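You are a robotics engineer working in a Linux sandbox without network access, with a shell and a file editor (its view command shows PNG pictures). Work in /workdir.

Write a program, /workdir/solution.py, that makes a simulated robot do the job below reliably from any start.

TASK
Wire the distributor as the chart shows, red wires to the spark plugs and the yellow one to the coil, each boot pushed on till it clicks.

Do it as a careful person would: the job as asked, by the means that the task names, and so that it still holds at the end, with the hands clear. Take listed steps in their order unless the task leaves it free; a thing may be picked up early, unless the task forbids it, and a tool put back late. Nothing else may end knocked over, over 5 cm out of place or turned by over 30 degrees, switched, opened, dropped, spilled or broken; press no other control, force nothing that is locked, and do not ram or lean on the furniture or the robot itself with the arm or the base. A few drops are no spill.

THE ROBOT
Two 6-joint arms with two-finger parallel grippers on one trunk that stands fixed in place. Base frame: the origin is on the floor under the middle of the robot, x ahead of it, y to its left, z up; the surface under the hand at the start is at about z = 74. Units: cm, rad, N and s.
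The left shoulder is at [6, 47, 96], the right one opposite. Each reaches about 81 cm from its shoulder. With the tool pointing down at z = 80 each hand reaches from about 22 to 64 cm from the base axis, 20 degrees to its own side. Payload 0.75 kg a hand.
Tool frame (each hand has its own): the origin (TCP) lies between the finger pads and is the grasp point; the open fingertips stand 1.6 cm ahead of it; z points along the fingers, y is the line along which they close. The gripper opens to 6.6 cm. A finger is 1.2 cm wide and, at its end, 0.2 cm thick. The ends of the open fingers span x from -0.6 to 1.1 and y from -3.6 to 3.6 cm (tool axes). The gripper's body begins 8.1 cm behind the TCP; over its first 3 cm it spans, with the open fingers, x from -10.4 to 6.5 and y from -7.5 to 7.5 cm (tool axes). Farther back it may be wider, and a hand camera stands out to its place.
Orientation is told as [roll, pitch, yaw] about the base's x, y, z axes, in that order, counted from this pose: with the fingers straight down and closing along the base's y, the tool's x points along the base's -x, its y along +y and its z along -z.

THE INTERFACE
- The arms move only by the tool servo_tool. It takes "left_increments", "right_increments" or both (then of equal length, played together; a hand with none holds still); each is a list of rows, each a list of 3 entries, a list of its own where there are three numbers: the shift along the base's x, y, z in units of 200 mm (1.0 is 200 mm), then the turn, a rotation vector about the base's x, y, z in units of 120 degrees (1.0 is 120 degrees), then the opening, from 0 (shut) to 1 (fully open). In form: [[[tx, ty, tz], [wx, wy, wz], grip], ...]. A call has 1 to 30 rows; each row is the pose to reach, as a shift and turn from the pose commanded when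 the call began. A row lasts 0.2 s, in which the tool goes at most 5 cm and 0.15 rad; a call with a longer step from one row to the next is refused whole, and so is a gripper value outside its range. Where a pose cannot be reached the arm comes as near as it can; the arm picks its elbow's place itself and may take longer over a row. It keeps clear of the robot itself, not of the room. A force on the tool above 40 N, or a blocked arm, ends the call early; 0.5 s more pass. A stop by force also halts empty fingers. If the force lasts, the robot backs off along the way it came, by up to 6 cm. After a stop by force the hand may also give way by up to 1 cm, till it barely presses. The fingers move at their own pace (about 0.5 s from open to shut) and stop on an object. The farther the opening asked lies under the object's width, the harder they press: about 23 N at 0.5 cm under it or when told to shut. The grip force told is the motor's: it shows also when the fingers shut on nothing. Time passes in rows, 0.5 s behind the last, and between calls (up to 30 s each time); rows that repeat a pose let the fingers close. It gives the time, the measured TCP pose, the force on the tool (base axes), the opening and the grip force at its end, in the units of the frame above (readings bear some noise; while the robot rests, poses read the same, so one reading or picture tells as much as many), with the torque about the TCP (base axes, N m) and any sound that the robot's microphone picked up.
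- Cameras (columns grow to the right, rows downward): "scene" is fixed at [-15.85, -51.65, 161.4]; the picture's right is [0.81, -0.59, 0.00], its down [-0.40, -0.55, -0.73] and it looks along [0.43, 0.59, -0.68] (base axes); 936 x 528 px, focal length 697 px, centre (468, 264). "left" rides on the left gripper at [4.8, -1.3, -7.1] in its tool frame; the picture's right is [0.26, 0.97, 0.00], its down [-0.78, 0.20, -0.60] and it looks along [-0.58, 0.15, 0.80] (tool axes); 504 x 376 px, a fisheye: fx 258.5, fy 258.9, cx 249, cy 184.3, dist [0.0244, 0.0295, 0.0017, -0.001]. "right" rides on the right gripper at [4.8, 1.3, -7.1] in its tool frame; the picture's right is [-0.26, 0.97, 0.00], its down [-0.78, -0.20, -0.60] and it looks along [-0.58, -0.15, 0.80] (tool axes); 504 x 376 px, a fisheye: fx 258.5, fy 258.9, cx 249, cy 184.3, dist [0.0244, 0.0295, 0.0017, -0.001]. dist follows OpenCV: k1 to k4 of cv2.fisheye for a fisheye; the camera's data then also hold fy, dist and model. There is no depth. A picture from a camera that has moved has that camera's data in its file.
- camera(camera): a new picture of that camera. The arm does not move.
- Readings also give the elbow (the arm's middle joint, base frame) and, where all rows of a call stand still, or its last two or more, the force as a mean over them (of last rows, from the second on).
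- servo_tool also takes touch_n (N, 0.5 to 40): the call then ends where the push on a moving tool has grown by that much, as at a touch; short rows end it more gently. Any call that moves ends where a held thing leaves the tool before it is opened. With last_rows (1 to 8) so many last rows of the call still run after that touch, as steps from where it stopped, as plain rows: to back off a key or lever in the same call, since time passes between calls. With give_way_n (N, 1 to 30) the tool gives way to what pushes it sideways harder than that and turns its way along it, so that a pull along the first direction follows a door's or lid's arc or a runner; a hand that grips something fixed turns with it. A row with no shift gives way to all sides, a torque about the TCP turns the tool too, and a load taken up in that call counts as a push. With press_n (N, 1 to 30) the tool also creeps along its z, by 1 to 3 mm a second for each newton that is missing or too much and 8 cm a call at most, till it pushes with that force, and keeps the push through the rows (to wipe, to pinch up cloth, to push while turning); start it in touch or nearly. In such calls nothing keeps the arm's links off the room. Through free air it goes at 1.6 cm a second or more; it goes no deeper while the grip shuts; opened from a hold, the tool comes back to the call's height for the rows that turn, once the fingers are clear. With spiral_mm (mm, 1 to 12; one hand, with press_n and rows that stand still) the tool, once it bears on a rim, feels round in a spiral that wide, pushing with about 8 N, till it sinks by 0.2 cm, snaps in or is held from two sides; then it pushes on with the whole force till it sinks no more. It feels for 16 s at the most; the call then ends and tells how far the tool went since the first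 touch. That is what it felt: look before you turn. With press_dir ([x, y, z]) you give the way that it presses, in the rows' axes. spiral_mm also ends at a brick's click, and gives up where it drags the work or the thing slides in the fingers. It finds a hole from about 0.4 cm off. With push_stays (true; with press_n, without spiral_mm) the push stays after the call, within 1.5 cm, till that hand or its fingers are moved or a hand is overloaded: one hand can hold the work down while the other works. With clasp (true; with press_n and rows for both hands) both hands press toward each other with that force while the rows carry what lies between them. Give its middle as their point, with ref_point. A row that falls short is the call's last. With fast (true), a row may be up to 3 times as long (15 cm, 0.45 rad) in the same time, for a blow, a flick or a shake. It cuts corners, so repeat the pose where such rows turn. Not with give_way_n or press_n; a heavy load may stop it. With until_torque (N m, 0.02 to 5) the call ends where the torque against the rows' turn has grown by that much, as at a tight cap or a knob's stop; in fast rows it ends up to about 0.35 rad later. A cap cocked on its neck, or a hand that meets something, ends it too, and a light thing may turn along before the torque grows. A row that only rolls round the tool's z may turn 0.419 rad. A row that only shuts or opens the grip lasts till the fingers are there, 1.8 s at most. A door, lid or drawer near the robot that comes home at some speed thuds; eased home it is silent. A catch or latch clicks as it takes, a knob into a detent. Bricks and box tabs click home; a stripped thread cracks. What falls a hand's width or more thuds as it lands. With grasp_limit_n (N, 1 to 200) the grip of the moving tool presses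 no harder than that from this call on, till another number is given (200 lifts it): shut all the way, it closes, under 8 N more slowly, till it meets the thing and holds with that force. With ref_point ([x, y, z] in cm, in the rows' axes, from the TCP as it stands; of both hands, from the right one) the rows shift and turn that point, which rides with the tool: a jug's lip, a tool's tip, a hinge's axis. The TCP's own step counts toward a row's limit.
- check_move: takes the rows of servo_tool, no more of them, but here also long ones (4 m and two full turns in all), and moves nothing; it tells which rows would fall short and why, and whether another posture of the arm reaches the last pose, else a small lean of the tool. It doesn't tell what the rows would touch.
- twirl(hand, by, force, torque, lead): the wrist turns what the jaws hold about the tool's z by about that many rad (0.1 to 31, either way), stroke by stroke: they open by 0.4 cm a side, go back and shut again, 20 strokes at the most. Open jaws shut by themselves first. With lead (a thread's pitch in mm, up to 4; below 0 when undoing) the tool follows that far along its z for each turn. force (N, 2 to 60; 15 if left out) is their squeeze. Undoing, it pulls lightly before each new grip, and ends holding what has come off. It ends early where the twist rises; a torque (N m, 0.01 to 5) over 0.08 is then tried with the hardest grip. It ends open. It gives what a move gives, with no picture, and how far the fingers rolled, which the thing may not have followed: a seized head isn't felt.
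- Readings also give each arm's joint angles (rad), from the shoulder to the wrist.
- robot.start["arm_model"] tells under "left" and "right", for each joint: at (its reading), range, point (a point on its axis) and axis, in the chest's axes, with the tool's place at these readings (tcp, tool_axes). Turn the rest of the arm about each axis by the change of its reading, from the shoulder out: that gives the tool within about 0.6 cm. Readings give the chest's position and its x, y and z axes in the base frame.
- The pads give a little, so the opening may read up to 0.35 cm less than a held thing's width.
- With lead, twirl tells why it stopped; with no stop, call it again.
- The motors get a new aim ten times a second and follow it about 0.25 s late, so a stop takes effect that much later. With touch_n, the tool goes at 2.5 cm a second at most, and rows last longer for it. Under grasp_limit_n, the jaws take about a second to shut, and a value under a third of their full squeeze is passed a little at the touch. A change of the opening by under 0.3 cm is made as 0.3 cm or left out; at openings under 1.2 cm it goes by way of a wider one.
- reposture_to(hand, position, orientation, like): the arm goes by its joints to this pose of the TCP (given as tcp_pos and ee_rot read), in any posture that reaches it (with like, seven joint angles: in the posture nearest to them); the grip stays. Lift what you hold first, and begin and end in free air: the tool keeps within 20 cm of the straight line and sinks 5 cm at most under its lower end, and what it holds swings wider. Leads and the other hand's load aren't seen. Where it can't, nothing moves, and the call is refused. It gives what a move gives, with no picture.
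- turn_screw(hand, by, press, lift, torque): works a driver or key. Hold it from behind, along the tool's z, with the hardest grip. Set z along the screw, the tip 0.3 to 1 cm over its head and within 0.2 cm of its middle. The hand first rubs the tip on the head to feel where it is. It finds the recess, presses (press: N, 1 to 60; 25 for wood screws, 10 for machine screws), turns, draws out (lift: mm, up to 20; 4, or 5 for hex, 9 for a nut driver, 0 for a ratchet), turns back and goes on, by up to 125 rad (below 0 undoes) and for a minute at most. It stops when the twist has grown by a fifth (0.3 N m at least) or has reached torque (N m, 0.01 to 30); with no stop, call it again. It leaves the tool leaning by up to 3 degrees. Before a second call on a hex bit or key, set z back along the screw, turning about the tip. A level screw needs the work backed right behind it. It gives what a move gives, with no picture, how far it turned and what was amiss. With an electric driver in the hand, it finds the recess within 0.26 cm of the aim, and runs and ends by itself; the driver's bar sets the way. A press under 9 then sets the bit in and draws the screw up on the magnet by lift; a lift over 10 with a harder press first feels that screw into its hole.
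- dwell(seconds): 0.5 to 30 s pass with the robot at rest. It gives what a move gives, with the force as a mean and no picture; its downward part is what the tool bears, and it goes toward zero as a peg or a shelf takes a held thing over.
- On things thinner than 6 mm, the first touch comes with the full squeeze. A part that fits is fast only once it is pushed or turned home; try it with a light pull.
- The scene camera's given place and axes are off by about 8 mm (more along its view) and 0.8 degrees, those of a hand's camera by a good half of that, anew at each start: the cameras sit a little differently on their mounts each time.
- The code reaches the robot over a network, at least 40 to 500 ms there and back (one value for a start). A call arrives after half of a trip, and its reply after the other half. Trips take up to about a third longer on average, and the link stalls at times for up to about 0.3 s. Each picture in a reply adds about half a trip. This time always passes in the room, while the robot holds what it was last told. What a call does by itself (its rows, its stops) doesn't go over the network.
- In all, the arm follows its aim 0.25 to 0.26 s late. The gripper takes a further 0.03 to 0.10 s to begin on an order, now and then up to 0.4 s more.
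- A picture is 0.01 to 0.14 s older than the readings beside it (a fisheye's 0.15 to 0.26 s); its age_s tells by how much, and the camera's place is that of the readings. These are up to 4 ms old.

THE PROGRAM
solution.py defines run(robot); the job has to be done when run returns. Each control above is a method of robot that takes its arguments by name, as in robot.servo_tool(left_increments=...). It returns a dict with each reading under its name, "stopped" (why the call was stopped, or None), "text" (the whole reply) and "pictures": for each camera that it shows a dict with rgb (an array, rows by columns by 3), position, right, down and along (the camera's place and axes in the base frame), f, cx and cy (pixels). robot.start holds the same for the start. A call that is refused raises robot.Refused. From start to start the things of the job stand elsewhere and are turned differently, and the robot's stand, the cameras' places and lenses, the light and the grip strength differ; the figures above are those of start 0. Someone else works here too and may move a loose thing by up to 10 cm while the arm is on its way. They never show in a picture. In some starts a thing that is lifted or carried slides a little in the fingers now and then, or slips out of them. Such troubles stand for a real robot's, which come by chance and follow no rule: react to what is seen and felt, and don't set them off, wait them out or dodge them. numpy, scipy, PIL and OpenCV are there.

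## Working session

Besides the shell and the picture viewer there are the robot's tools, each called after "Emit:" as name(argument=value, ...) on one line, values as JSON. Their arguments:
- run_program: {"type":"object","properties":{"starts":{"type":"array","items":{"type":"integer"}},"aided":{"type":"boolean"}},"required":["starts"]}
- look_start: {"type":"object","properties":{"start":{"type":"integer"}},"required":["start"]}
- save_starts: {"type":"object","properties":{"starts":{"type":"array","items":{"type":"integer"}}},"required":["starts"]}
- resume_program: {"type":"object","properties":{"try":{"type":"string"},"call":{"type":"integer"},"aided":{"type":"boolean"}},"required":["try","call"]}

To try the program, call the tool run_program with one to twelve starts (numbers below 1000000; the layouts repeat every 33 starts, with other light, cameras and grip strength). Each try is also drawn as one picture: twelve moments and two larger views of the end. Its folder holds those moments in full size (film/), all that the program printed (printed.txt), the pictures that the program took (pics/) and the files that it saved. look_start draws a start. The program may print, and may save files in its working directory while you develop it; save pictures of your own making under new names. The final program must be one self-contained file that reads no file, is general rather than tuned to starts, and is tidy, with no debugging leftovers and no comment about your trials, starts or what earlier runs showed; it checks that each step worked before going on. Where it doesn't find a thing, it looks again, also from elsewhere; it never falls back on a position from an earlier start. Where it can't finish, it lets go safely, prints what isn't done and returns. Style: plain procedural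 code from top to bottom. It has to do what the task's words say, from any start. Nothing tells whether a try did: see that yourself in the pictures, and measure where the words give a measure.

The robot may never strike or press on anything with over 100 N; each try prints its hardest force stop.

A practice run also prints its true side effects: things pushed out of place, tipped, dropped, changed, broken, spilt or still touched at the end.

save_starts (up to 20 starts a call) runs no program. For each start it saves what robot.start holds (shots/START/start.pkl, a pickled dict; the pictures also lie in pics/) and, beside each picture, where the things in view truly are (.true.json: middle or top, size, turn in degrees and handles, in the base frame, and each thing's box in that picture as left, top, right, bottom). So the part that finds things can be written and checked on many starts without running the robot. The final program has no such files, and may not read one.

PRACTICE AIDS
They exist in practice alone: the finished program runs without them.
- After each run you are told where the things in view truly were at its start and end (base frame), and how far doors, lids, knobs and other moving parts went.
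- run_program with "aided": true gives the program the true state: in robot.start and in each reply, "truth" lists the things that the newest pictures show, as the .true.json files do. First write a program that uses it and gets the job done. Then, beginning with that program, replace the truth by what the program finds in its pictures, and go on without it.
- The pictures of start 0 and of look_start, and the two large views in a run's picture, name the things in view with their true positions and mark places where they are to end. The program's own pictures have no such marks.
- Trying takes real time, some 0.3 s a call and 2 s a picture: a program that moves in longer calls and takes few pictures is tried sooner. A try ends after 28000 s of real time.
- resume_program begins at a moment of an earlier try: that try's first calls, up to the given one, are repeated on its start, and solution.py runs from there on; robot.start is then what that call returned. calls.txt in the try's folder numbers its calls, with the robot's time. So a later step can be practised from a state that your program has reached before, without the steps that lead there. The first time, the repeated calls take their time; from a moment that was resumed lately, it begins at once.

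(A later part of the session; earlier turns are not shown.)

```bash
cd /workdir && cat src/p1.py && cat src/p5.py
```

```text
"""Wires the distributor: four red plug wires and the yellow coil wire.

A wire is picked off the table by one boot, which is pushed onto one of the
wire's two posts till it clicks.  The other boot then hangs in the air; it is
taken there and pushed onto the other post.  A wire that can't be gripped well
where it lies is moved first, and a first end is seated anew if the second
hangs out of reach.  The outline of the engine in the hand cameras calibrates
the arms and guides each boot onto its post.

Units are cm and rad.  A pose is a 4 x 4 matrix.  A boot's frame has its origin
in the mouth, z toward the cable and x to the side to which the cable falls.
The engine's frame has its origin on the table under the distributor, x toward
the plugs and y toward plug 1.
"""
from itertools import product

import cv2
import numpy as np
from scipy.spatial.transform import Rotation

cv2.setNumThreads(1)

# The wiring chart: colour, tower, where that wire goes, and on which side to look for a wire first.
WIRES = [("red", "tower 3", "plug 3", "left"), ("red", "tower 4", "plug 4", "right"),
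         ("yellow", "centre tower", "coil", "right"), ("red", "tower 2", "plug 2", "left"),
         ("red", "tower 1", "plug 1", "left")]

# ------------------------------------------------------------------ geometry

UP = np.array([0.0, 0.0, 1.0])


def length(v):
    return np.linalg.norm(v, axis=-1)


def unit(v):
    return v / (length(v)[..., None] + 1e-12)


def wrap(angle):
    return (angle + np.pi) % (2 * np.pi) - np.pi


def heading_of(v):
    return np.arctan2(v[..., 1], v[..., 0])


def level(angle):
    return np.stack([np.cos(angle), np.sin(angle), 0 * angle], -1)


def about(axis, angle):
    """Rotation matrices about the x, y or z axis (0, 1, 2)."""
    j, k = (axis + 1) % 3, (axis + 2) % 3
    R = np.zeros(np.shape(angle) + (3, 3))
    R[..., axis, axis] = 1
    R[..., j, j] = R[..., k, k] = np.cos(angle)
    R[..., k, j] = np.sin(angle)
    R[..., j, k] = -np.sin(angle)
    return R


def pose(R, p):
    T = np.zeros(np.broadcast_shapes(np.shape(R)[:-2], np.shape(p)[:-1]) + (4, 4))
    T[..., :3, :3], T[..., :3, 3], T[..., 3, 3] = R, p, 1
    return T


def shift(v):
    return pose(np.eye(3), v)


def invert(T):
    return np.linalg.inv(T)


def place(T, points):
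    return points @ np.swapaxes(T[..., :3, :3], -1, -2) + T[..., None, :3, 3]


def nudge(v):
    """The pose for a rotation vector followed by a shift (six numbers)."""
    v = np.array(v, float)
    return pose(Rotation.from_rotvec(v[..., :3]).as_matrix(), v[..., 3:])


def nudge_of(T):
    return np.concatenate([Rotation.from_matrix(T[..., :3, :3]).as_rotvec(), T[..., :3, 3]], -1)


def boot_pose(middle, axis, bow=(0.36, 0.48, 0.8)):
    axis = unit(axis)
    side = unit(np.cross(axis, bow))
    return pose(np.stack([np.cross(side, axis), side, axis], -1), middle - BOOT_LENGTH / 2 * axis)


def middle_of(boot):
    return boot[..., :3, 3] + BOOT_LENGTH / 2 * boot[..., :3, 2]


def tool_axes(heading, pitch):
    """Fingers swung from straight down toward the heading, the camera below them."""
    return about(2, np.asarray(heading)) @ about(1, np.pi - np.asarray(pitch))


# ---------------------------------------------------------------------- arms

HANDS = ("left", "right")
SIDE = {"left": 1, "right": -1}
JOINTS = [0, 1, 3, 4, 5, 6]
SENSE = {"left": np.array([-1, 1, 1, -1, 1, -1]), "right": np.ones(6)}
UPPER_ARM, FOREARM, HAND, ARM_BEND = 30.585, 30.0, 19.98, 0.1961
JOINT_LOW = np.array([-2.0, -1.6, 0.42, -2.9, 0.2, -2.95])
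JOINT_HIGH = np.array([2.0, 1.16, 2.95, 2.9, 2.12, 2.95])
STIFFNESS = 100 * np.array([200, 200, 300, 150, 150, 150])  # N cm/rad
FRICTION = 1e-3 * np.array([2.1, 5.7, 5.8, 0.9, 3.0, 2.2])
SAG = 1e-3 * np.array([0, 0.48, 0.19, 0.78, 0.38, 0])  # for each cm of lever
LOAD_FRICTION = 1e-3 * np.array([0, 0.27, 0.02, 0.28, 0.03, 0])


def forward(arm, joints):
    a = np.moveaxis(joints, -1, 0)
    upper = about(2, a[0]) @ about(1, a[1] + ARM_BEND)
    fore = about(2, a[0]) @ about(1, a[1] + a[2])
    R = fore @ about(2, a[3]) @ about(1, a[4]) @ about(2, a[5])
    return pose(R, arm["shoulder"] + UPPER_ARM * upper[..., 2] + FOREARM * fore[..., 2] + HAND * R[..., 2])


def inverse(arm, T):
    """Joint angles with the elbow up and the wrist bent forward."""
    wrist = T[..., :3, 3] - HAND * T[..., :3, 2] - arm["shoulder"]
    out, far, azimuth = length(wrist[..., :2]), length(wrist), heading_of(wrist)
    cosine = (UPPER_ARM ** 2 + far ** 2 - FOREARM ** 2) / (2 * UPPER_ARM * far)
    upper = np.arctan2(out, wrist[..., 2]) - np.arccos(np.clip(cosine, -1, 1))
    fore = np.arctan2(out - UPPER_ARM * np.sin(upper), wrist[..., 2] - UPPER_ARM * np.cos(upper))
    W = about(1, -fore) @ about(2, -azimuth) @ T[..., :3, :3]
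    return np.stack([azimuth, upper - ARM_BEND, fore - upper + ARM_BEND, heading_of(W[..., 2]),
                     np.arccos(np.clip(W[..., 2, 2], -1, 1)), np.arctan2(W[..., 2, 1], -W[..., 2, 0])], -1)


def joint_room(joints):
    return np.minimum(joints - JOINT_LOW, JOINT_HIGH - joints).min(-1)


def levers(arm, joints, depth):
    """How fast a point on the tool's axis rises as each joint turns."""
    heights = (forward(arm, joints + 1e-4 * np.eye(7, 6)) @ [0, 0, depth, 1])[:, 2]
    return (heights[:6] - heights[6]) / 1e-4


def slack(arm, joints):
    """Where weight and friction leave each joint against its command, going forward and going back."""
    lever = levers(arm, joints, -HAND / 2)
    return -SAG * lever + np.outer([-1, 1], FRICTION + LOAD_FRICTION * np.abs(lever))


# -------------------------------------------------------------------- shapes

TABLE = 74.0
FINGER = np.array([(-7.0, 2.8, 3.4), (-4.0, 2.05, 2.1), (-1.0, 1.3, 1.0), (1.6, 0.6, 0.25)])  # z, half width, thickness
BOOT_LENGTH = 4.2
BOOT_PROFILE = [(0.0, 0.8), (0.12, 0.9), (2.8, 0.88), (3.5, 0.56), (BOOT_LENGTH, 0.47)]
POSTS = {
    "tower 1": (-2.6, 2.6, 10.8), "tower 2": (-2.6, -2.6, 10.8),
    "tower 3": (2.6, 2.6, 10.8), "tower 4": (2.6, -2.6, 10.8),
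    "centre tower": (0.0, 0.0, 12.0), "coil": (-0.5, -12.5, 11.75),
    "plug 1": (11.18, 12.0, 9.4), "plug 2": (11.18, 4.0, 9.4),
    "plug 3": (11.18, -4.0, 9.4), "plug 4": (11.18, -12.0, 9.4),
}
# log brightness, log red/green and log blue/green of each material; then their spreads
LOOKS = {
    "none": (0, 0, 0, 9, 9, 9),
    "table": (0, 0, 0, 0.5, 0.1, 0.1),
    "wood": (-0.1, 0.27, -0.4, 0.5, 0.1, 0.17),
    "metal": (0, 0.02, -0.03, 0.6, 0.1, 0.12),
    "black": (-1.4, 0, 0, 0.45, 0.18, 0.18),
    "blue": (-0.3, -0.5, 0.5, 0.5, 0.22, 0.2),
    "white": (0.45, 0.02, -0.06, 0.35, 0.1, 0.12),
    "maroon": (-0.5, 0.65, -0.1, 0.5, 0.25, 0.13),
    "brass": (0, 0.22, -0.8, 0.6, 0.17, 0.4),
    "steel": (-0.1, 0, 0, 0.6, 0.13, 0.15),
    "rubber": (-0.3, 0.7, -0.7, 0.8, 0.7, 0.7),
}
MATERIALS = list(LOOKS)
LOOK = np.array(list(LOOKS.values()), np.float32)


def shape_of(cones, boxes=()):
    """Cones are (start, end, radius, radius, material), boxes (low, high, material)."""
    start, end, r0, r1 = (np.array([c[k] for c in cones], float) for k in range(4))
    low, high = (np.array([b[k] for b in boxes], float).reshape(-1, 3) for k in range(2))
    return {"start": start, "axis": unit(end - start), "long": length(end - start), "r0": r0, "r1": r1,
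            "low": low, "high": high,
            "material": np.array([MATERIALS.index(part[-1]) for part in [*cones, *boxes]])}


def column(x, y, profile, material):
    return [((x, y, z0), (x, y, z1), r0, r1, material) for (z0, r0), (z1, r1) in zip(profile, profile[1:])]


def peg(x, y, z0, z1, radius, material):
    return column(x, y, [(z0, radius), (z1, radius)], material)


def engine_shape():
    boxes = [((-6.15, -17.87, 0), (21.34, 17.87, 1.95), "wood"),
             ((8.37, -16.6, 1.95), (20.83, 16.6, 7.83), "metal"),
             ((14.64, -16.25, 7.83), (20.55, 16.25, 8.42), "black"),
             ((15.95, -14.72, 8.42), (19.37, 14.72, 11.9), "blue"),
             ((14.95, -14.72, 8.72), (20.37, 14.72, 10.9), "blue"),
             ((15.95, -15.72, 8.72), (19.37, 15.72, 10.9), "blue"),
             ((-4.28, -0.1, 10.04), (-2.65, 1.53, 10.06), "white")]
    cones = [((0, 5.85, 5.1), (0, 7.0, 5.1), 1.71, 1.71, "brass")]
    for x, y in ((15.95, -14.72), (19.37, 14.72)):
        cones += [((x, -14.72, 10.9), (x, 14.72, 10.9), 1, 1, "blue"),
                  ((15.95, y, 10.9), (19.37, y, 10.9), 1, 1, "blue")]
        cones += peg(x, y, 8.72, 10.9, 1, "blue") + peg(x, -y, 8.72, 10.9, 1, "blue")
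    cones += peg(17.7, 8.03, 11.9, 12.63, 1.57, "black")
    cones += column(0, 0, [(1.95, 2), (5, 2), (5.01, 3.3), (7, 4.8)], "steel")
    cones += column(0, 0, [(7, 4.95), (7.8, 4.98), (10.04, 4.62)], "maroon")
    cones += peg(-0.5, -12.5, 1.95, 9.93, 2.66, "black") + peg(-0.5, -12.5, 2.93, 4.8, 2.76, "steel")
    cones += peg(-0.5, -12.5, 9.93, 10.35, 2.46, "maroon")
    for name, (x, y, z) in POSTS.items():
        plug = name.startswith("plug")
        cones += peg(x, y, 7.83, z, 0.81, "steel") if plug else peg(x, y, 10.04, z, 0.87, "maroon")
        cones += column(x, y, [(z, 0.52), (z + 1.05, 0.52), (z + 1.48, 0.27)], "white" if plug else "maroon")
        cones += peg(x, y, z + 1.48, z + 2, 0.27, "brass")
        if plug:
            boxes.append(((9.23, y + 1.55, 7.83), (11.36, y + 3.69, 7.85), "white"))
            cones.append(((8.34, y, 4.62), (8.37, y, 4.62), 1.46, 1.46, "black"))
    return shape_of(cones, boxes)


ENGINE = engine_shape()
BOOT = shape_of(column(0, 0, BOOT_PROFILE, "rubber"))


# ------------------------------------------------------------------ planning

EACH = np.arange(36)
SPINS = np.radians(10 * EACH)
READY_WIDTH, HOLD_WIDTH, RELEASE_WIDTH = 3.4, 1.6, 2.9
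GRIP_SPOT = 1.45  # from the boot's mouth
SQUEEZES = [(0, 0), (0, -0.45), (0, 0.45), (-0.24, 0), (0.24, 0), (-0.47, 0), (0.47, 0)]  # skew and offset
STANDOFF = 6.0
GOOD_ENOUGH, OUT_OF_QUESTION = 13, 45


def backed(T, distance):
    return T @ shift([0, 0, -distance])


def strain(joints):
    """The cost of working near a joint's limit, or with the elbow or wrist nearly straight."""
    return (150 * np.maximum(0.1 - joint_room(joints), 0) + 6 * np.maximum(0.85 - joints[..., 2], 0)
            + 6 * np.maximum(0.45 - joints[..., 4], 0))


def seat_costs(job, hand, held, step):
    """The cost of seating held boots, and the joint angles, for each spin about the post."""
    post = step["post"]
    tools = post_pose(job, post) @ pose(about(2, SPINS), 0 * UP) @ invert(held)[..., None, :, :]
    joints, balls = joints_for(job, hand, shift(4 * UP) @ tools), hand_balls(hand, RELEASE_WIDTH)
    gap = clearance(job, np.stack([tools, backed(tools, 2)]), balls, solids(job, post)).min(0)
    gap = np.minimum(gap, clearance(job, tools, hand_balls(hand, HOLD_WIDTH)[12:], solids(job, post)))
    cost = strain(joints) + strain(joints_for(job, hand, tools))
    cost += 4 * np.maximum(0.4 - clearance(job, tools, balls, cables(job, post)), 0) ** 2
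    return cost + 3 * np.maximum(1.2 - gap, 0) ** 2 + 60 * np.maximum(0.25 - gap, 0), joints


def twist_costs(job, hand, step, start, end):
    """The cost of carrying a second end between joint angles: it should neither twist its cable nor cross it."""
    path = start[..., None, :] + np.linspace(0, 1, 6)[:, None] * (end - start)[..., None, :]
    across = np.unwrap(heading_of(forward(job[hand], path)[..., :3, 1])) - job["values"][3]
    hangs = job["seated"][step["other"]]
    swing = wrap(heading_of(np.subtract(POSTS[step["post"]], POSTS[step["other"]])) - hangs)
    turn, first = across[..., -1] - across[..., 0], wrap(across[..., 0] + np.pi / 2 - hangs)
    off_rear = np.maximum(np.abs(first), np.abs(first + turn - swing))
    return ((turn - 2 * swing) / 1.2) ** 2 + 10 * np.maximum(off_rear - 2.1, 0)


def raised(job, post, spin, spot, lean):
    """A first end in the air beside the engine, leaning to the side to which its cable is to fall."""
    mouth = spot + np.multiply(POSTS[post], [1, 0, 1])
    return engine_pose(job["values"]) @ pose(about(2, spin) @ about(1, lean), mouth)


def swing_costs(job, hand, step, held, start, spins):
    """The cost of raising a first end to these spins: tipped the wrong way, its cable falls round the hand."""
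    boots = raised(job, step["post"], SPINS[spins], np.array([0, 30 * SIDE[hand], 16]), 0.55)
    midway = forward(job[hand], 0.55 * start + 0.45 * joints_for(job, hand, boots @ invert(held)))
    return step["hang"][spins] + 60 * np.maximum((midway[..., 2, :3] * held[..., :3, 0]).sum(-1) - 0.25, 0)


def spin_costs(job, hand, held, step, start):
    """The cost of each spin about the post for a boot that was gripped at these joint angles."""
    cost, joints = seat_costs(job, hand, held, step)
    if step["other"] in job["seated"]:
        cost += twist_costs(job, hand, step, start, joints)
    else:
        cost += swing_costs(job, hand, step, held, start, EACH)
    return cost + 0.3 * length(joints - job[hand]["joints"])


def resting_pose(boot):
    return boot_pose(*np.split((laid_down(boot)[0] if boot["lies"] else boot)["state"], 2), boot["bow"])


def ends_on(job, wire):
    return sum(post in job["seated"] for post in wire[1:3])


def misgivings(job, boot, step):
    """The cost of taking a boot for a step; it is high if it may be none, or belong to another wire."""
    middle, axis = np.split(boot["state"], 2)
    states = [ends_on(job, wire) for wire in WIRES if wire[0] == step["colour"]]
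    cost = 180 * max(0.85 - boot["fit"], 0) + 12 * sum(length(middle - point) < 3 for point in job["shunned"])
    if step["other"] not in job["seated"]:
        out = SIDE[step["side"]] * (middle[1] - job["values"][1])
        return cost + 0.1 * abs(out) + 20 * (out < 0) + (not boot["lies"]) * (100 if 1 in states else 12)
    reach = middle_of(post_pose(job, step["other"])) - middle
    cost += 10 * max(length(reach) - 29 - 1.5 * np.sqrt(boot["doubt"][2, 2]), 0)
    if 0 in states:
        cost += 100 * boot["lies"] + 3 * max(TABLE + 5 - middle[2], 0)
    return cost + 6 * (1 - unit(reach[:2]) @ unit(axis[:2]))


def hold(slant, depth, skew, aside):
    """A boot between the fingers: at a slant to them, near their tips, out of square and off centre.

    A boot that is gripped out of square slides toward its mouth, so the grip begins nearer to that.
    """
    spot = np.stack(np.broadcast_arrays(0.2, aside, depth), -1)
    return pose(about(1, slant + np.pi) @ about(0, skew), spot) @ shift(np.outer(skew ** 2 - GRIP_SPOT, UP))


def sequel_costs(job, hand, step, helds, joints):
    """The cost of what follows each grasp: seating the boot with its cable on the right side."""
    seating, there = seat_costs(job, hand, helds[:, 0, 0], step)
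    start, end = joints[..., None, :], there[:, None, None]
    if step["other"] in job["seated"]:
        cable = twist_costs(job, hand, step, start, end)
    else:
        cable = swing_costs(job, hand, step, helds[:, :1, :, None], start, np.add.outer(EACH, EACH) % len(EACH))
    return (seating[:, None, None] + cable + 0.3 * length(end - start)).min(-1)


def plan_grasp(job, hand, boot, step):
    """The best grasp of a boot for a step: its cost, and the boot's pose in the hand before and after gripping.

    A step without a post only moves the boot away from the engine.
    """
    slants = [40, 47, 55, 63] if step["post"] else [55, 70, 85, 100]
    slant, depth = grid(np.radians(slants), [0.3, 0.7, 1.02]).T[..., None]
    skew, aside = np.transpose(SQUEEZES if boot["lies"] else SQUEEZES[:1])
    spins = pose(about(2, SPINS), 0 * UP)
    before, after = (hold(slant, depth, k * skew, k * aside)[:, :, None] @ spins for k in (1, 0))
    tools = resting_pose(boot) @ invert(before)
    sunk = shift(boot["lies"] * (job["values"][2] + BOOT_RADIUS - middle_of(resting_pose(boot))[2]) * UP)
    joints = joints_for(job, hand, backed(tools, STANDOFF))
    cost = strain(joints) + strain(joints_for(job, hand, tools)) + 0.1 * length(joints - job[hand]["joints"])
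    cost += (depth + 3 * np.abs(slant - 0.85) + 6 * np.abs(skew) + 8 * np.abs(aside))[..., None]
    if step["post"]:
        cost += sequel_costs(job, hand, step, after, joints)
    else:
        cost += 20 + 10 * max(abs(boot["state"][1] - job["values"][1]) - 25, 0)
    if step["post"] and step["other"] not in job["seated"] and not boot["lies"]:
        cost += 30 * np.maximum(-before[..., 2, 0] - 0.3, 0)
    for failed in job["failed"]:
        alike = np.einsum("...ij,ij", tools[..., :3, :3], failed[:3, :3]) > 2.85
        cost += (length(tools[..., :3, 3] - failed[:3, 3]) < 2.5) * (2 + 6 * alike)
    fair = cost <= max(OUT_OF_QUESTION, cost.min())
    tools, cost = tools[fair], cost[fair]
    gap = clearance(job, sunk @ np.stack([tools, backed(tools, 3)]), hand_balls(hand, READY_WIDTH), solids(job)).min(0)
    cost += 2 * np.maximum(1.1 - gap, 0) + 80 * np.maximum(0.4 - gap, 0)
    way_in, arches = np.stack([tools, backed(tools, STANDOFF)]), cables(job, step["other"])
    cost += 3 * np.maximum(0.5 - clearance(job, way_in, hand_balls(hand, FULL_WIDTH), arches).min(0), 0) ** 2
    cost += 4 * np.maximum(1 - clearance(job, tools, hand_balls(hand, FULL_WIDTH)[:12], solids(job)), 0)
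    if step["other"] in job["seated"]:
        cable, body = tether(resting_pose(boot), post_pose(job, step["other"])), hand_balls(hand, FULL_WIDTH)[:12]
        apart = length(place(tools, body[:, :3])[:, :, None] - cable) - body[:, 3:]
        cost += 8 * np.maximum(0.6 - apart.min((1, 2)), 0)
    if boot["lies"]:
        tips = place(invert(boot["view"]["pose"]) @ tools, grid([-0.5, 0.2, 0.9], [-2.1, -1.6, 1.6, 2.1], [1.4]))
        pixels = project(boot["view"], tips)
        cost += 12 * sum(sample(coverage(boot["view"], colour), pixels).mean(-1) for colour in ("red", "yellow"))
    best = cost.argmin()
    k = np.argwhere(fair)[best]; "fit" in boot and note("  plan", hand, boot["state"], "cost %.1f slant %.0f depth %.1f skew %.0f aside %.1f roll %d gap %.2f" % (cost[best], np.degrees(slant[k[0], 0]), depth[k[0], 0], np.degrees(skew[k[1]]), aside[k[1]], k[2] * 10, gap[best]))  # dev
    return cost[best], before[fair][best], after[fair][best]


def hands_for(point):
    return [hand for hand in HANDS if SIDE[hand] * point[1] > -20]


def hang_costs(job, step):
    """For each spin of a first end, the cost of what follows: the wire should hang clear, and be easy to finish."""
    post, other, costs = step["post"], step["other"], []
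    across = heading_of(np.subtract(POSTS[other], POSTS[post]))
    for spin in SPINS[::2]:
        cable = dangling(post_pose(job, post) @ pose(about(2, spin), 0 * UP))
        local = place(invert(engine_pose(job["values"])), cable)
        gaps = np.minimum(prism_distance(local, solids(job, post) + cables(job)),
                          prism_distance(cable - TABLE * UP, ROBOT_STAND))
        cost = 3 * np.maximum([1, 2, 2, 2, 4] - gaps, 0).sum() + wrap(across - spin) ** 2
        if cost < OUT_OF_QUESTION:
            boot = {"state": np.r_[cable[-1], 0.87 * UP - 0.5 * level(spin)], "lies": False, "bow": -UP}
            supposed = dict(job, seated={**job["seated"], post: spin}, failed=[])
            second = dict(step, post=other, other=post)
            cost += min(plan_grasp(supposed, hand, boot, second)[0] for hand in hands_for(cable[-1]))
        costs.append(min(cost, OUT_OF_QUESTION))
    weights = np.exp(-0.5 * (wrap(SPINS[:, None] - SPINS[::2]) / 0.3) ** 2)
    return weights @ costs / weights.sum(1)
```

```bash
cd /workdir && cat src/p3.py && cat src/p4.py
```

```text
# ----------------------------------------------------------------- clearance

# Upright prisms: middle x and y, half sizes, rounding, height over the table.
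FIXTURES = [(7.6, 0, 13.75, 17.9, 0, 1.95), (14.6, 0, 6.25, 16.6, 0, 7.85), (17.65, 0, 2.5, 15.7, 0.4, 11.9),
            (17.7, 8, 0, 0, 1.6, 12.65), (0, 0, 0, 0, 5, 10.05), (0, 6, 1.5, 0.8, 0.2, 6.8),
            (-0.5, -12.5, 0, 0, 2.75, 10.35), (40, 32, 13, 32, 0, 29), (0, 90, 90, 30, 0, 90)]
ROBOT_STAND = [(-20, 0, 38, 80, 0, 10), (6, 47, 0, 0, 10.5, 16), (6, -47, 0, 0, 10.5, 16)]
FULL_WIDTH = 6.6
GRAZE = 0.3  # how much nearer the hand may come to the table than to other things
CABLE_LENGTH = 26
HANG = 23  # how far from its post a wire's free boot hangs
HANGING = np.array([(3, 7.5), (8, 7), (13, 5), (18, 1), (HANG, -4)])  # that cable: how far out, how far up


def prism_distance(points, prisms):
    prisms = np.array(prisms, np.float32)
    x, y, z = np.moveaxis(points.astype(np.float32), -1, 0)[..., None]
    dx, dy = np.abs(x - prisms[:, 0]) - prisms[:, 2], np.abs(y - prisms[:, 1]) - prisms[:, 3]
    side = np.hypot(np.maximum(dx, 0), np.maximum(dy, 0)) + np.minimum(np.maximum(dx, dy), 0) - prisms[:, 4]
    top = z - prisms[:, 5]
    return (np.hypot(np.maximum(side, 0), np.maximum(top, 0)) + np.minimum(np.maximum(side, top), 0)).min(-1)


def solids(job, without=None):
    """Prisms for the engine, the chart, the wall, the posts and the boots on them."""
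    prisms = list(FIXTURES)
    for name, (x, y, z) in POSTS.items():
        if name in job["seated"] and name != without:
            prisms += [(x, y, 0, 0, 0.9, z + 3.3), (x, y, 0, 0, 0.45, z + 6)]
        elif name != without:
            prisms += [(x, y, 0, 0, 0.87, z), (x, y, 0, 0, 0.45, z + 2)]
    return prisms


def cables(job, without=None):
    """Prisms under the arches that the cables of the seated boots make."""
    columns = [(0, 0, 0, 0)]
    for _, *ends, _ in WIRES:
        on = [post for post in ends if post in job["seated"] and without not in ends]
        if len(on) == 2:
            a, b = np.array([POSTS[post] for post in on])
            turn = np.linspace(0.4, np.pi - 0.4, 8)[:, None]
            rise = BOOT_LENGTH + (14.6 - length(b - a) / 3) * np.sin(turn) ** 0.6
            columns += list(np.c_[a + (b - a) * np.sin(turn / 2) ** 2 + rise * UP, 0.5 + np.sin(turn) ** 2])
        elif on:
            out = level(job["seated"][on[0]])
            columns += [(*(POSTS[on[0]] + far * out + rise * UP), 1) for far, rise in HANGING[:-1]]
    return [(x, y, 0, 0, radius, z) for x, y, z, radius in columns]


def dangling(boot):
    """Points of the cable that hangs from a boot in the air."""
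    out = level(heading_of(boot[..., :3, 2] + 0.23 * boot[..., :3, 0]))[..., None, :]
    far, rise = HANGING.T[..., None]
    droop = 0.6 * far * np.arccos(np.clip(boot[..., 2, 2], -1, 1))[..., None, None]
    return boot[..., None, :3, 3] + far * out + (rise - droop) * UP


def tether(boot, other):
    """Points of the cable between two boots."""
    t, swell = np.linspace(0, 1, 21)[:, None], np.arange(0.5, 2.2, 0.1)[:, None, None]
    tails = [end[:3, 3] + BOOT_LENGTH * end[:3, 2] for end in (boot, other)]
    curves = tails[0] + t * t * (3 - 2 * t) * (tails[1] - tails[0])
    curves = curves + 3 * t * (1 - t) * swell * (10 * (1 - t) * boot[:3, 2] + 7 * t * other[:3, 2])
    return curves[np.abs(length(np.diff(curves, axis=1)).sum(1) - CABLE_LENGTH).argmin()]


def snag(job, boots):
    """How far the cable that dangles from a boot comes within 3 cm of something."""
    points = np.maximum(place(invert(engine_pose(job["values"])), dangling(boots)), [-99, -99, 0.5])
    return np.maximum(3 - prism_distance(points, solids(job) + cables(job)), 0).max(-1)


def hand_balls(hand, width, held=None):
    """Balls (x, y, z, radius) that cover the gripper and the boot that it holds."""
    balls = [(x, y, -9.8, 2.8) for x in (-1.7, 1.7) for y in (-6, -2, 2, 6)]
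    balls += [(5.5, -1.5 * SIDE[hand], -8.1, 2.2), (-8.2, 0, -12.4, 4), (-3, 0, -14, 5), (0, 0, -20, 5.5)]
    for z in (1.4, 0.5, -0.8, -2.4, -4.2, -6.2):
        half, radius = np.interp(z, FINGER[:, 0], FINGER[:, 1]), np.interp(z, FINGER[:, 0], FINGER[:, 2]) / 2
        balls += [(0.2 + x * (half - radius), y * (width / 2 + radius), z, radius) for x in (-1, 1) for y in (-1, 1)]
    if held is not None:
        balls += [(*(held @ [0, 0, z, 1])[:3], 0.9) for z in (0.6, 2, 3.4)]
    return np.array(balls)


def clearance(job, poses, balls, prisms):
    """The gap between the hand at each pose and the prisms, the table or the robot's stand."""
    to_engine, flat, gaps = invert(engine_pose(job["values"])), poses.reshape(-1, 4, 4), []
    for first in range(0, len(flat), 200):
        points = place(flat[first:first + 200], balls[:, :3])
        local = place(to_engine, points)
        gap = np.minimum(prism_distance(local, prisms), prism_distance(points - TABLE * UP, ROBOT_STAND))
        gaps.append((np.minimum(gap, local[..., 2] + GRAZE) - balls[:, 3]).min(-1))
    return np.concatenate(gaps).reshape(poses.shape[:-2])


# -------------------------------------------------------------------- motion

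GAZE = 0.25


def tool_pose(job, hand, joints=None):
    """Where the tool truly is at these joint readings."""
    arm = job[hand]
    return forward(arm, (arm["joints"] if joints is None else joints) + joint_error(job["values"], hand))


def joints_for(job, hand, T):
    return inverse(job[hand], T) - joint_error(job["values"], hand)


def listen(job, reply):
    """Counts the pops of boots that come off."""
    job["pops"] += sum(line.count("pop") for line in reply["text"].splitlines() if line.startswith("heard"))
    return reply


def command(job, hand, aims, grip=None):
    """Sends commanded joint angles as rows; returns the reply, with whether they were all played."""
    arm = job[hand]
    arm["grip"] = arm["grip"] if grip is None else grip
    origin, poses = forward(arm, arm["aim"]), forward(arm, np.array(aims))
    turns = Rotation.from_matrix(poses[:, :3, :3] @ origin[:3, :3].T).as_rotvec() / np.radians(120)
    steps = (poses[:, :3, 3] - origin[:3, 3]) / 20
    rows = [[step, turn, arm["grip"]] for step, turn in zip(steps.tolist(), turns.tolist())]
    reply = listen(job, job["robot"].servo_tool(**{hand + "_increments": rows}))
    R = Rotation.from_euler("xyz", reply[hand + "_ee_rot"]).as_matrix() * [-1, 1, -1]
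    arm["joints"], arm["width"] = inverse(arm, pose(R, reply[hand + "_tcp_pos"])), reply[hand + "_width"]
    played = not reply["stopped"] and "out of reach" not in reply["text"]
    if played:
        arm["aim"] = aims[-1]
    elif "the commanded pose is now the measured one" in reply["text"]:
        arm["aim"] = arm["joints"]
    else:
        arm["aim"] = arm["joints"] - slack(arm, arm["joints"]).mean(0)
    note("  cmd", hand, len(rows), "t", reply["t"], "F", reply[hand + "_contact_force"], "w", arm["width"], reply["stopped"], "snap" * ("snap" in reply["text"]))  # dev
    return dict(reply, played=played)


def follow(job, hand, knots, grip=None, pace=1.0):
    """Moves along straight lines in joint space, making up for friction; returns whether it came to the end."""
    arm = job[hand]
    knots = np.vstack([arm["joints"], knots])
    fine = np.linspace(0, len(knots) - 1, 20 * len(knots))
    path = np.transpose([np.interp(fine, np.arange(len(knots)), joint) for joint in knots.T])
    poses = forward(arm, path)
    steps = nudge_of(invert(poses[:-1]) @ poses[1:])
    rows = np.max([length(steps[:, :3]) / 0.1, length(steps[:, 3:]) / 3.2, length(np.diff(path, axis=0)) / 0.17], 0)
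    rows = np.r_[0, np.cumsum(rows)] / pace
    ticks = np.arange(np.ceil(rows[-1] + min(3, 2.5 * np.sqrt(rows[-1])) + 0.01)) + 0.5
    done = np.r_[0, np.cumsum(np.minimum(np.minimum(ticks / 2, ticks[::-1] / 4), 1))]
    path = np.transpose([np.interp(done / done[-1] * rows[-1], rows, joint) for joint in path.T])
    aims, lag = [], arm["joints"] - arm["aim"]
    for before, joints in zip(path, path[1:]):
        lag = np.clip(lag - np.clip(25 * (joints - before), -0.02, 0.02), *slack(arm, joints))
        aims.append(joints - lag)
    aims += [aims[-1]] * (1 + (len(aims) > 6))
    for first in range(0, len(aims), 30):
        if not command(job, hand, aims[first:first + 30], grip)["played"]:
            return False
    note("   miss", forward(arm, arm["joints"])[:3, 3] - forward(arm, knots[-1])[:3, 3], "mrad", np.round(1e3 * (arm["joints"] - knots[-1])), "moved", np.round(1e3 * (knots[-1] - knots[0])), "at", knots[-1])  # dev
    arm["aim"] = arm["aim"] + 0.5 * (arm["joints"] - knots[-1])
    return True


def slide(job, hand, goal, pace):
    """Moves the tool to a pose along a straight line; returns whether nothing held it up."""
    here = tool_pose(job, hand)
    step = nudge_of(invert(here) @ goal)
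    parts = np.linspace(0, 1, 2 + int(length(step[3:]) / 1.5))[1:, None]
    played = follow(job, hand, joints_for(job, hand, here @ nudge(parts * step)), pace=pace)
    return played and length((tool_pose(job, hand) - goal)[:3, 3]) < 0.6


def travel(job, hand, goal, held=None, anchor=None):
    """Takes the open hand, or the boot that it holds, to a pose by a clear way: straight, or up and over.

    A boot may also come in level at the end.  The anchor is the post on which its wire already sits.
    """
    arm, here = job[hand], tool_pose(job, hand)
    ways = grid([0, 5, 11, 18], [0, 4, 10, 18], [0, 1], [0] if held is None else [0, 6])
    rise, fall, arched, run_in = ways.T[..., None]
    entry = shift(-run_in * level(heading_of(goal[:3, 2]))) @ goal
    ends = np.stack([shift(rise * UP) @ here, shift(fall * UP) @ entry], 1)
    knots = joints_for(job, hand, ends)
    middle = tool_pose(job, hand, knots.mean(1))
    middle[:, :3, 3] = ends[:, :, :3, 3].mean(1) + 3 * UP
    middle = np.where(arched > 0, joints_for(job, hand, middle), knots.mean(1))
    knots = [arm["joints"], knots[:, 0], middle, knots[:, 1], *(joints_for(job, hand, T) for T in (entry, goal))]
    knots = np.stack(np.broadcast_arrays(*knots), 1)
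    parts = np.linspace(0, 1, 8)[1:, None]
    paths = (knots[:, :-1, None] + parts * np.diff(knots, axis=1)[:, :, None]).reshape(len(knots), -1, 6)
    poses, balls = tool_pose(job, hand, paths), hand_balls(hand, FULL_WIDTH if held is None else 2, held)
    cost = length(np.diff(poses[..., :3, 3], axis=1)).sum(1) + 8 * length(np.diff(knots, axis=1)).sum(1)
    cost += 300 * np.maximum(-joint_room(paths[:, 7:]).min(1), 0)
    apart = [length(place(poses, balls[:, :3]) - place(end, balls[:, :3])).min(-1) for end in (here, goal)]
    for prisms, margin, weight in ((solids(job), 4, 1), (cables(job, anchor), 6, 0.5)):
        first, last = clearance(job, np.stack([here, goal]), balls, prisms)
        wanted = np.minimum(margin, np.minimum(first + 0.4 * apart[0], last + 0.4 * apart[1]))
        lack = np.maximum(wanted - clearance(job, poses, balls, prisms), 0)
        cost += weight * (20 * lack.max(1) + 3 * (lack ** 2).sum(1))
    if anchor in job["seated"]:
        tail = [0, 0, BOOT_LENGTH + 2, 1]
        taut = length(poses @ held @ tail - post_pose(job, anchor) @ tail).max(1)
        cost += 10 * np.maximum(taut - 20, 0) ** 1.5
    elif held is not None:
        ends = dangling(poses @ held)[..., -1, :]
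        cost += (snag(job, poses @ held)[:, 1:] * length(np.diff(ends, axis=1))).sum(1)
    note("  route", ways[cost.argmin()], "cost %.0f cable lack %.1f" % (cost.min(), lack[cost.argmin()].max()))  # dev
    return follow(job, hand, knots[cost.argmin(), 1:], *((1.0, 1.0) if held is None else (0.0, 0.7)))


def look(job, camera):
    """A new view, with the camera's pose as the calibration has it."""
    view = view_of(job, camera, listen(job, job["robot"].camera(camera=camera))["pictures"][camera])
    view["tracked"] = calibrate(job, view)
    view["pose"] = camera_pose(job, view, job["values"])
    record(job, view)  # dev
    return view


def gazing(job, hand, target, distance, heading, pitch, spin=0.0):
    """Tool poses from which the camera sees a target ahead of the fingertips."""
    R = tool_axes(heading, pitch) @ about(2, np.asarray(spin)) @ about(1, np.asarray(GAZE))
    eye = target - np.asarray(distance)[..., None] * tool_axes(heading, pitch)[..., 2]
    return pose(R, eye - R @ job[hand]["mount"][:3, 3])


# --------------------------------------------------------------------- boots

BOOT_RADIUS = 0.9
FLOORS = (0.42, 0.72)  # of a wire's colour; the higher one parts it from the cap and the board
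TILTS = np.radians([0, 22, 40, 56])
YELLOW_PARTS = np.array([(0, 6.4, 5.1), (-0.5, -12.5, 7.0)])  # the vacuum unit and the coil's label


def stencil(tilt):
    """Points just inside (weight > 0) and outside the silhouette of a boot tilted toward the eye."""
    canvas = np.zeros((81, 201), np.uint8)
    for z in np.arange(0, BOOT_LENGTH + 1.2, 0.05):
        radius = 20 * np.interp(z, *np.transpose(BOOT_PROFILE), right=0.3)
        middle = (round(100 + 20 * (z - BOOT_LENGTH / 2) * np.cos(tilt)), 40)
        cv2.ellipse(canvas, middle, (round(radius * np.sin(tilt)), round(radius)), 0, 0, 360, 1, -1)
    depth = cv2.distanceTransform(canvas, cv2.DIST_L2, 5) - cv2.distanceTransform(1 - canvas, cv2.DIST_L2, 5)
    cells = grid(np.arange(2, 200, 7), np.arange(4, 80, 6))
    points, depth = (cells - [100, 40]) / 20, depth[cells[:, 1], cells[:, 0]] / 20
    inner = depth > 0.12
    outer = (depth < -0.15) & (depth > -0.6) & (points[:, 0] < (BOOT_LENGTH / 2 + 0.8) * np.cos(tilt))
    return points[inner | outer], (inner / inner.sum() - outer / outer.sum())[inner | outer]


STENCILS = [stencil(tilt) for tilt in TILTS]


def coverage(view, colour, floor=FLOORS[0]):
    """1 where the picture has a wire's colour, 0 where it has not."""
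    return np.clip((view[colour] - floor) / 0.45, 0, 1)


def thick_spots(view, cover):
    """Rays through the thick parts of a coverage, each with the distance at which a boot looks so thick."""
    depth, spots = cv2.distanceTransform(np.uint8(cover > 0.6), cv2.DIST_L2, 5), []
    depth[view["fingers"] > 0] = 0
    while depth.max() >= 4 and len(spots) < 60:
        radius, pixel = depth.max(), np.array(np.unravel_index(depth.argmax(), depth.shape)[::-1])
        cv2.circle(depth, pixel.tolist(), int(2 * radius), 0, -1)
        rays = sight(view, pixel + radius * np.array([[0, 0], [1, 0], [0, 1]]))
        spots.append((rays[0], BOOT_RADIUS / length(rays[1:] - rays[0]).mean()))
    return spots


def best_stencil(view, cover, ray, distance):
    """The silhouette that suits a blob best: its score, middle, direction and tilt."""
    right = unit(np.cross([0, 1, 0], ray))
    turn, offset, scale = grid(np.arange(0, 2 * np.pi, 0.2), [0, 0.45, 0.9, 1.35], [0.87, 1, 1.13]).T[..., None]
    along = np.cos(turn) * right + np.sin(turn) * np.cross(ray, right)
    axes = np.stack([along, np.cross(ray, along)], 1)
    best = (-1,)
    for tilt, (points, weights) in zip(TILTS, STENCILS):
        middles = scale * distance * ray + offset * np.cos(tilt) * along
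        pixels = project(view, middles[:, None] + points @ axes)
        scores = np.where(inside(view, pixels), sample(cover, pixels), 0.5) @ weights
        if scores.max() > best[0]:
            best = scores.max(), middles[scores.argmax()], along[scores.argmax()], tilt
    return best


def fit_boot(view, colour, guess, turn=0.25, spread=0.5):
    """Fits a boot to its edges, from a pose in the camera's frame; returns a sighting or None.

    A sighting has the boot's middle and axis as its state, and their covariance.
    """
    def slopes(T):
        return np.block([[np.cross(np.eye(3), middle_of(T) - T[:3, 3]).T @ T[:3, :3], T[:3, :3]],
                         [np.cross(np.eye(3), T[:3, 2]).T @ T[:3, :3], np.zeros((3, 3))]])

    distance, ray = length(middle_of(guess)), unit(middle_of(guess))
    pixel, deep = distance / view["f"], guess[:3, :3].T @ ray
    about_middle = np.eye(6)
    about_middle[3, 1], about_middle[4, 0] = -BOOT_LENGTH / 2, BOOT_LENGTH / 2
    prior = np.diag([turn, turn, 0.001, spread, spread, spread]) ** 2
    prior[3:, 3:] += np.outer(deep, deep) * (0.1 * spread * distance) ** 2
    reaches = [r for r in (14, 10, 7, 5) if r < spread / pixel] + [4, 3, 2, 2]
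    change, doubt, met, sought = align(BOOT, [view], [guess], about_middle @ prior @ about_middle.T, reaches, colour)
    if met[0] < max(10, 0.4 * sought[0]):
        return None
    T, ray = view["pose"] @ guess @ nudge(change), view["pose"][:3, :3] @ ray
    doubt = slopes(T) @ doubt @ slopes(T).T + np.diag([0.1, 0.1, 0.1, 0.03, 0.03, 0.03]) ** 2
    doubt += np.kron(np.diag([0.35 * pixel * distance, 0.1 + pixel]) ** 2, np.outer(ray, ray))
    return {"state": np.r_[middle_of(T), T[:3, 2]], "doubt": doubt, "fit": met[0] / sought[0],
            "view": view, "colour": colour}


def sightings(job, view, colour):
    """For each blob that looks like a boot, what it may be: tilted toward the eye or away."""
    eye, found, kept = view["pose"][:3, 3], [], []
    parts = place(engine_pose(job["values"]), YELLOW_PARTS) - eye
    for floor, least in zip(FLOORS, (0.62, 0.78)):
        cover = coverage(view, colour, floor)
        for ray, distance in thick_spots(view, cover):
            way = view["pose"][:3, :3] @ ray
            if (eye + 0.75 * distance * way)[2] < TABLE or not 6 < distance < 48:
                continue
            if colour == "yellow" and np.any((length(np.cross(parts, way)) < 3.2) & (length(parts) < 1.6 * distance)):
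                continue
            score, middle, along, tilt = best_stencil(view, cover, ray, distance)
            if score < 0.68:
                continue
            axes = [np.cos(t) * along + np.sin(t) * ray for t in (tilt + 0.1, -tilt - 0.1)]
            fits = [fit_boot(view, colour, boot_pose(middle, axis)) for axis in axes]
            fits = sorted((s for s in fits if s and possible(job, s)), key=lambda s: -s["fit"])
            if fits and fits[0]["fit"] > least:
                found.append(fits)
    for fits in sorted(found, key=lambda fits: -fits[0]["fit"]):
        offset = fits[0]["state"][:3] - eye
        if all(length(np.cross(offset, unit(other[0]["state"][:3] - eye))) > 1 for other in kept):
            kept.append(fits)
    return kept


def refits(view, boot):
    """Fits of a boot in a new view, begun from the poses that an earlier sighting leaves open."""
    middle, axis = np.split(boot["state"], 2)
    ray = unit(middle - boot["view"]["pose"][:3, 3])
    deep = 1.2 * ray * np.sqrt(ray @ boot["doubt"][:3, :3] @ ray)
    guesses = [boot_pose(middle + k * deep, axis - flip * (axis @ ray) * ray) for k in (0, -1, 1) for flip in (0, 2)]
    fits = [fit_boot(view, boot["colour"], invert(view["pose"]) @ guess) for guess in guesses]
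    return [s for s in fits if s and s["fit"] > 0.72]


def possible(job, boot):
    """Whether a boot could be there: over the table and outside the engine."""
    middle, give = boot["state"][:3], 2.5 * np.sqrt(np.trace(boot["doubt"][:3, :3]))
    local = place(invert(engine_pose(job["values"])), middle[None])
    return middle[2] > TABLE + 0.9 - give and prism_distance(local, FIXTURES)[0] > 0.7 - min(give, 1)


def corrected(boot, rows, values, noise):
    """A sighting with a measurement of some rows of its state added, and that one's surprise."""
    miss, weight = values - boot["state"][rows], np.linalg.inv(boot["doubt"][np.ix_(rows, rows)] + noise)
    gain = boot["doubt"][:, rows] @ weight
    doubt = boot["doubt"] - gain @ boot["doubt"][rows]
    return dict(boot, state=boot["state"] + gain @ miss, doubt=doubt), miss @ weight @ miss


def merged(new, old):
    noise = old["doubt"] + np.diag([0.25, 0.25, 0.25, 0.05, 0.05, 0.05]) ** 2
    return corrected(new, list(range(6)), old["state"], noise)


def laid_down(boot):
    """The sighting as a boot that lies on the table, and how surprising that is."""
    return corrected(boot, [2, 5], np.array([TABLE + BOOT_RADIUS, 0]), np.diag([0.3, 0.04]) ** 2)


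def trace_cable(boot, reach):
    """Points of the cable that leaves a lying boot, as far as it can be followed."""
    view = boot["view"]
    cover, to_camera = np.clip(view[boot["colour"]], 0, 1), invert(view["pose"])
    point, heading = boot["state"][:3] + 2.3 * boot["state"][3:], heading_of(boot["state"][3:])
    points, bends = [point], np.linspace(-0.45, 0.45, 13)
    for step in range(reach):
        point = np.r_[point[:2], TABLE + max(0.35, 0.8 - 0.1 * step)]
        ahead = point + level(heading + bends)[:, None] * np.linspace(0.4, 2.4, 6)[:, None]
        scores = sample(cover, project(view, place(to_camera, ahead))).mean(1) - 0.3 * bends ** 2
        if scores.max() < 0.25:
            break
        heading += bends[scores.argmax()]
        point = point + level(heading)
        points.append(point)
    return np.array(points)
```

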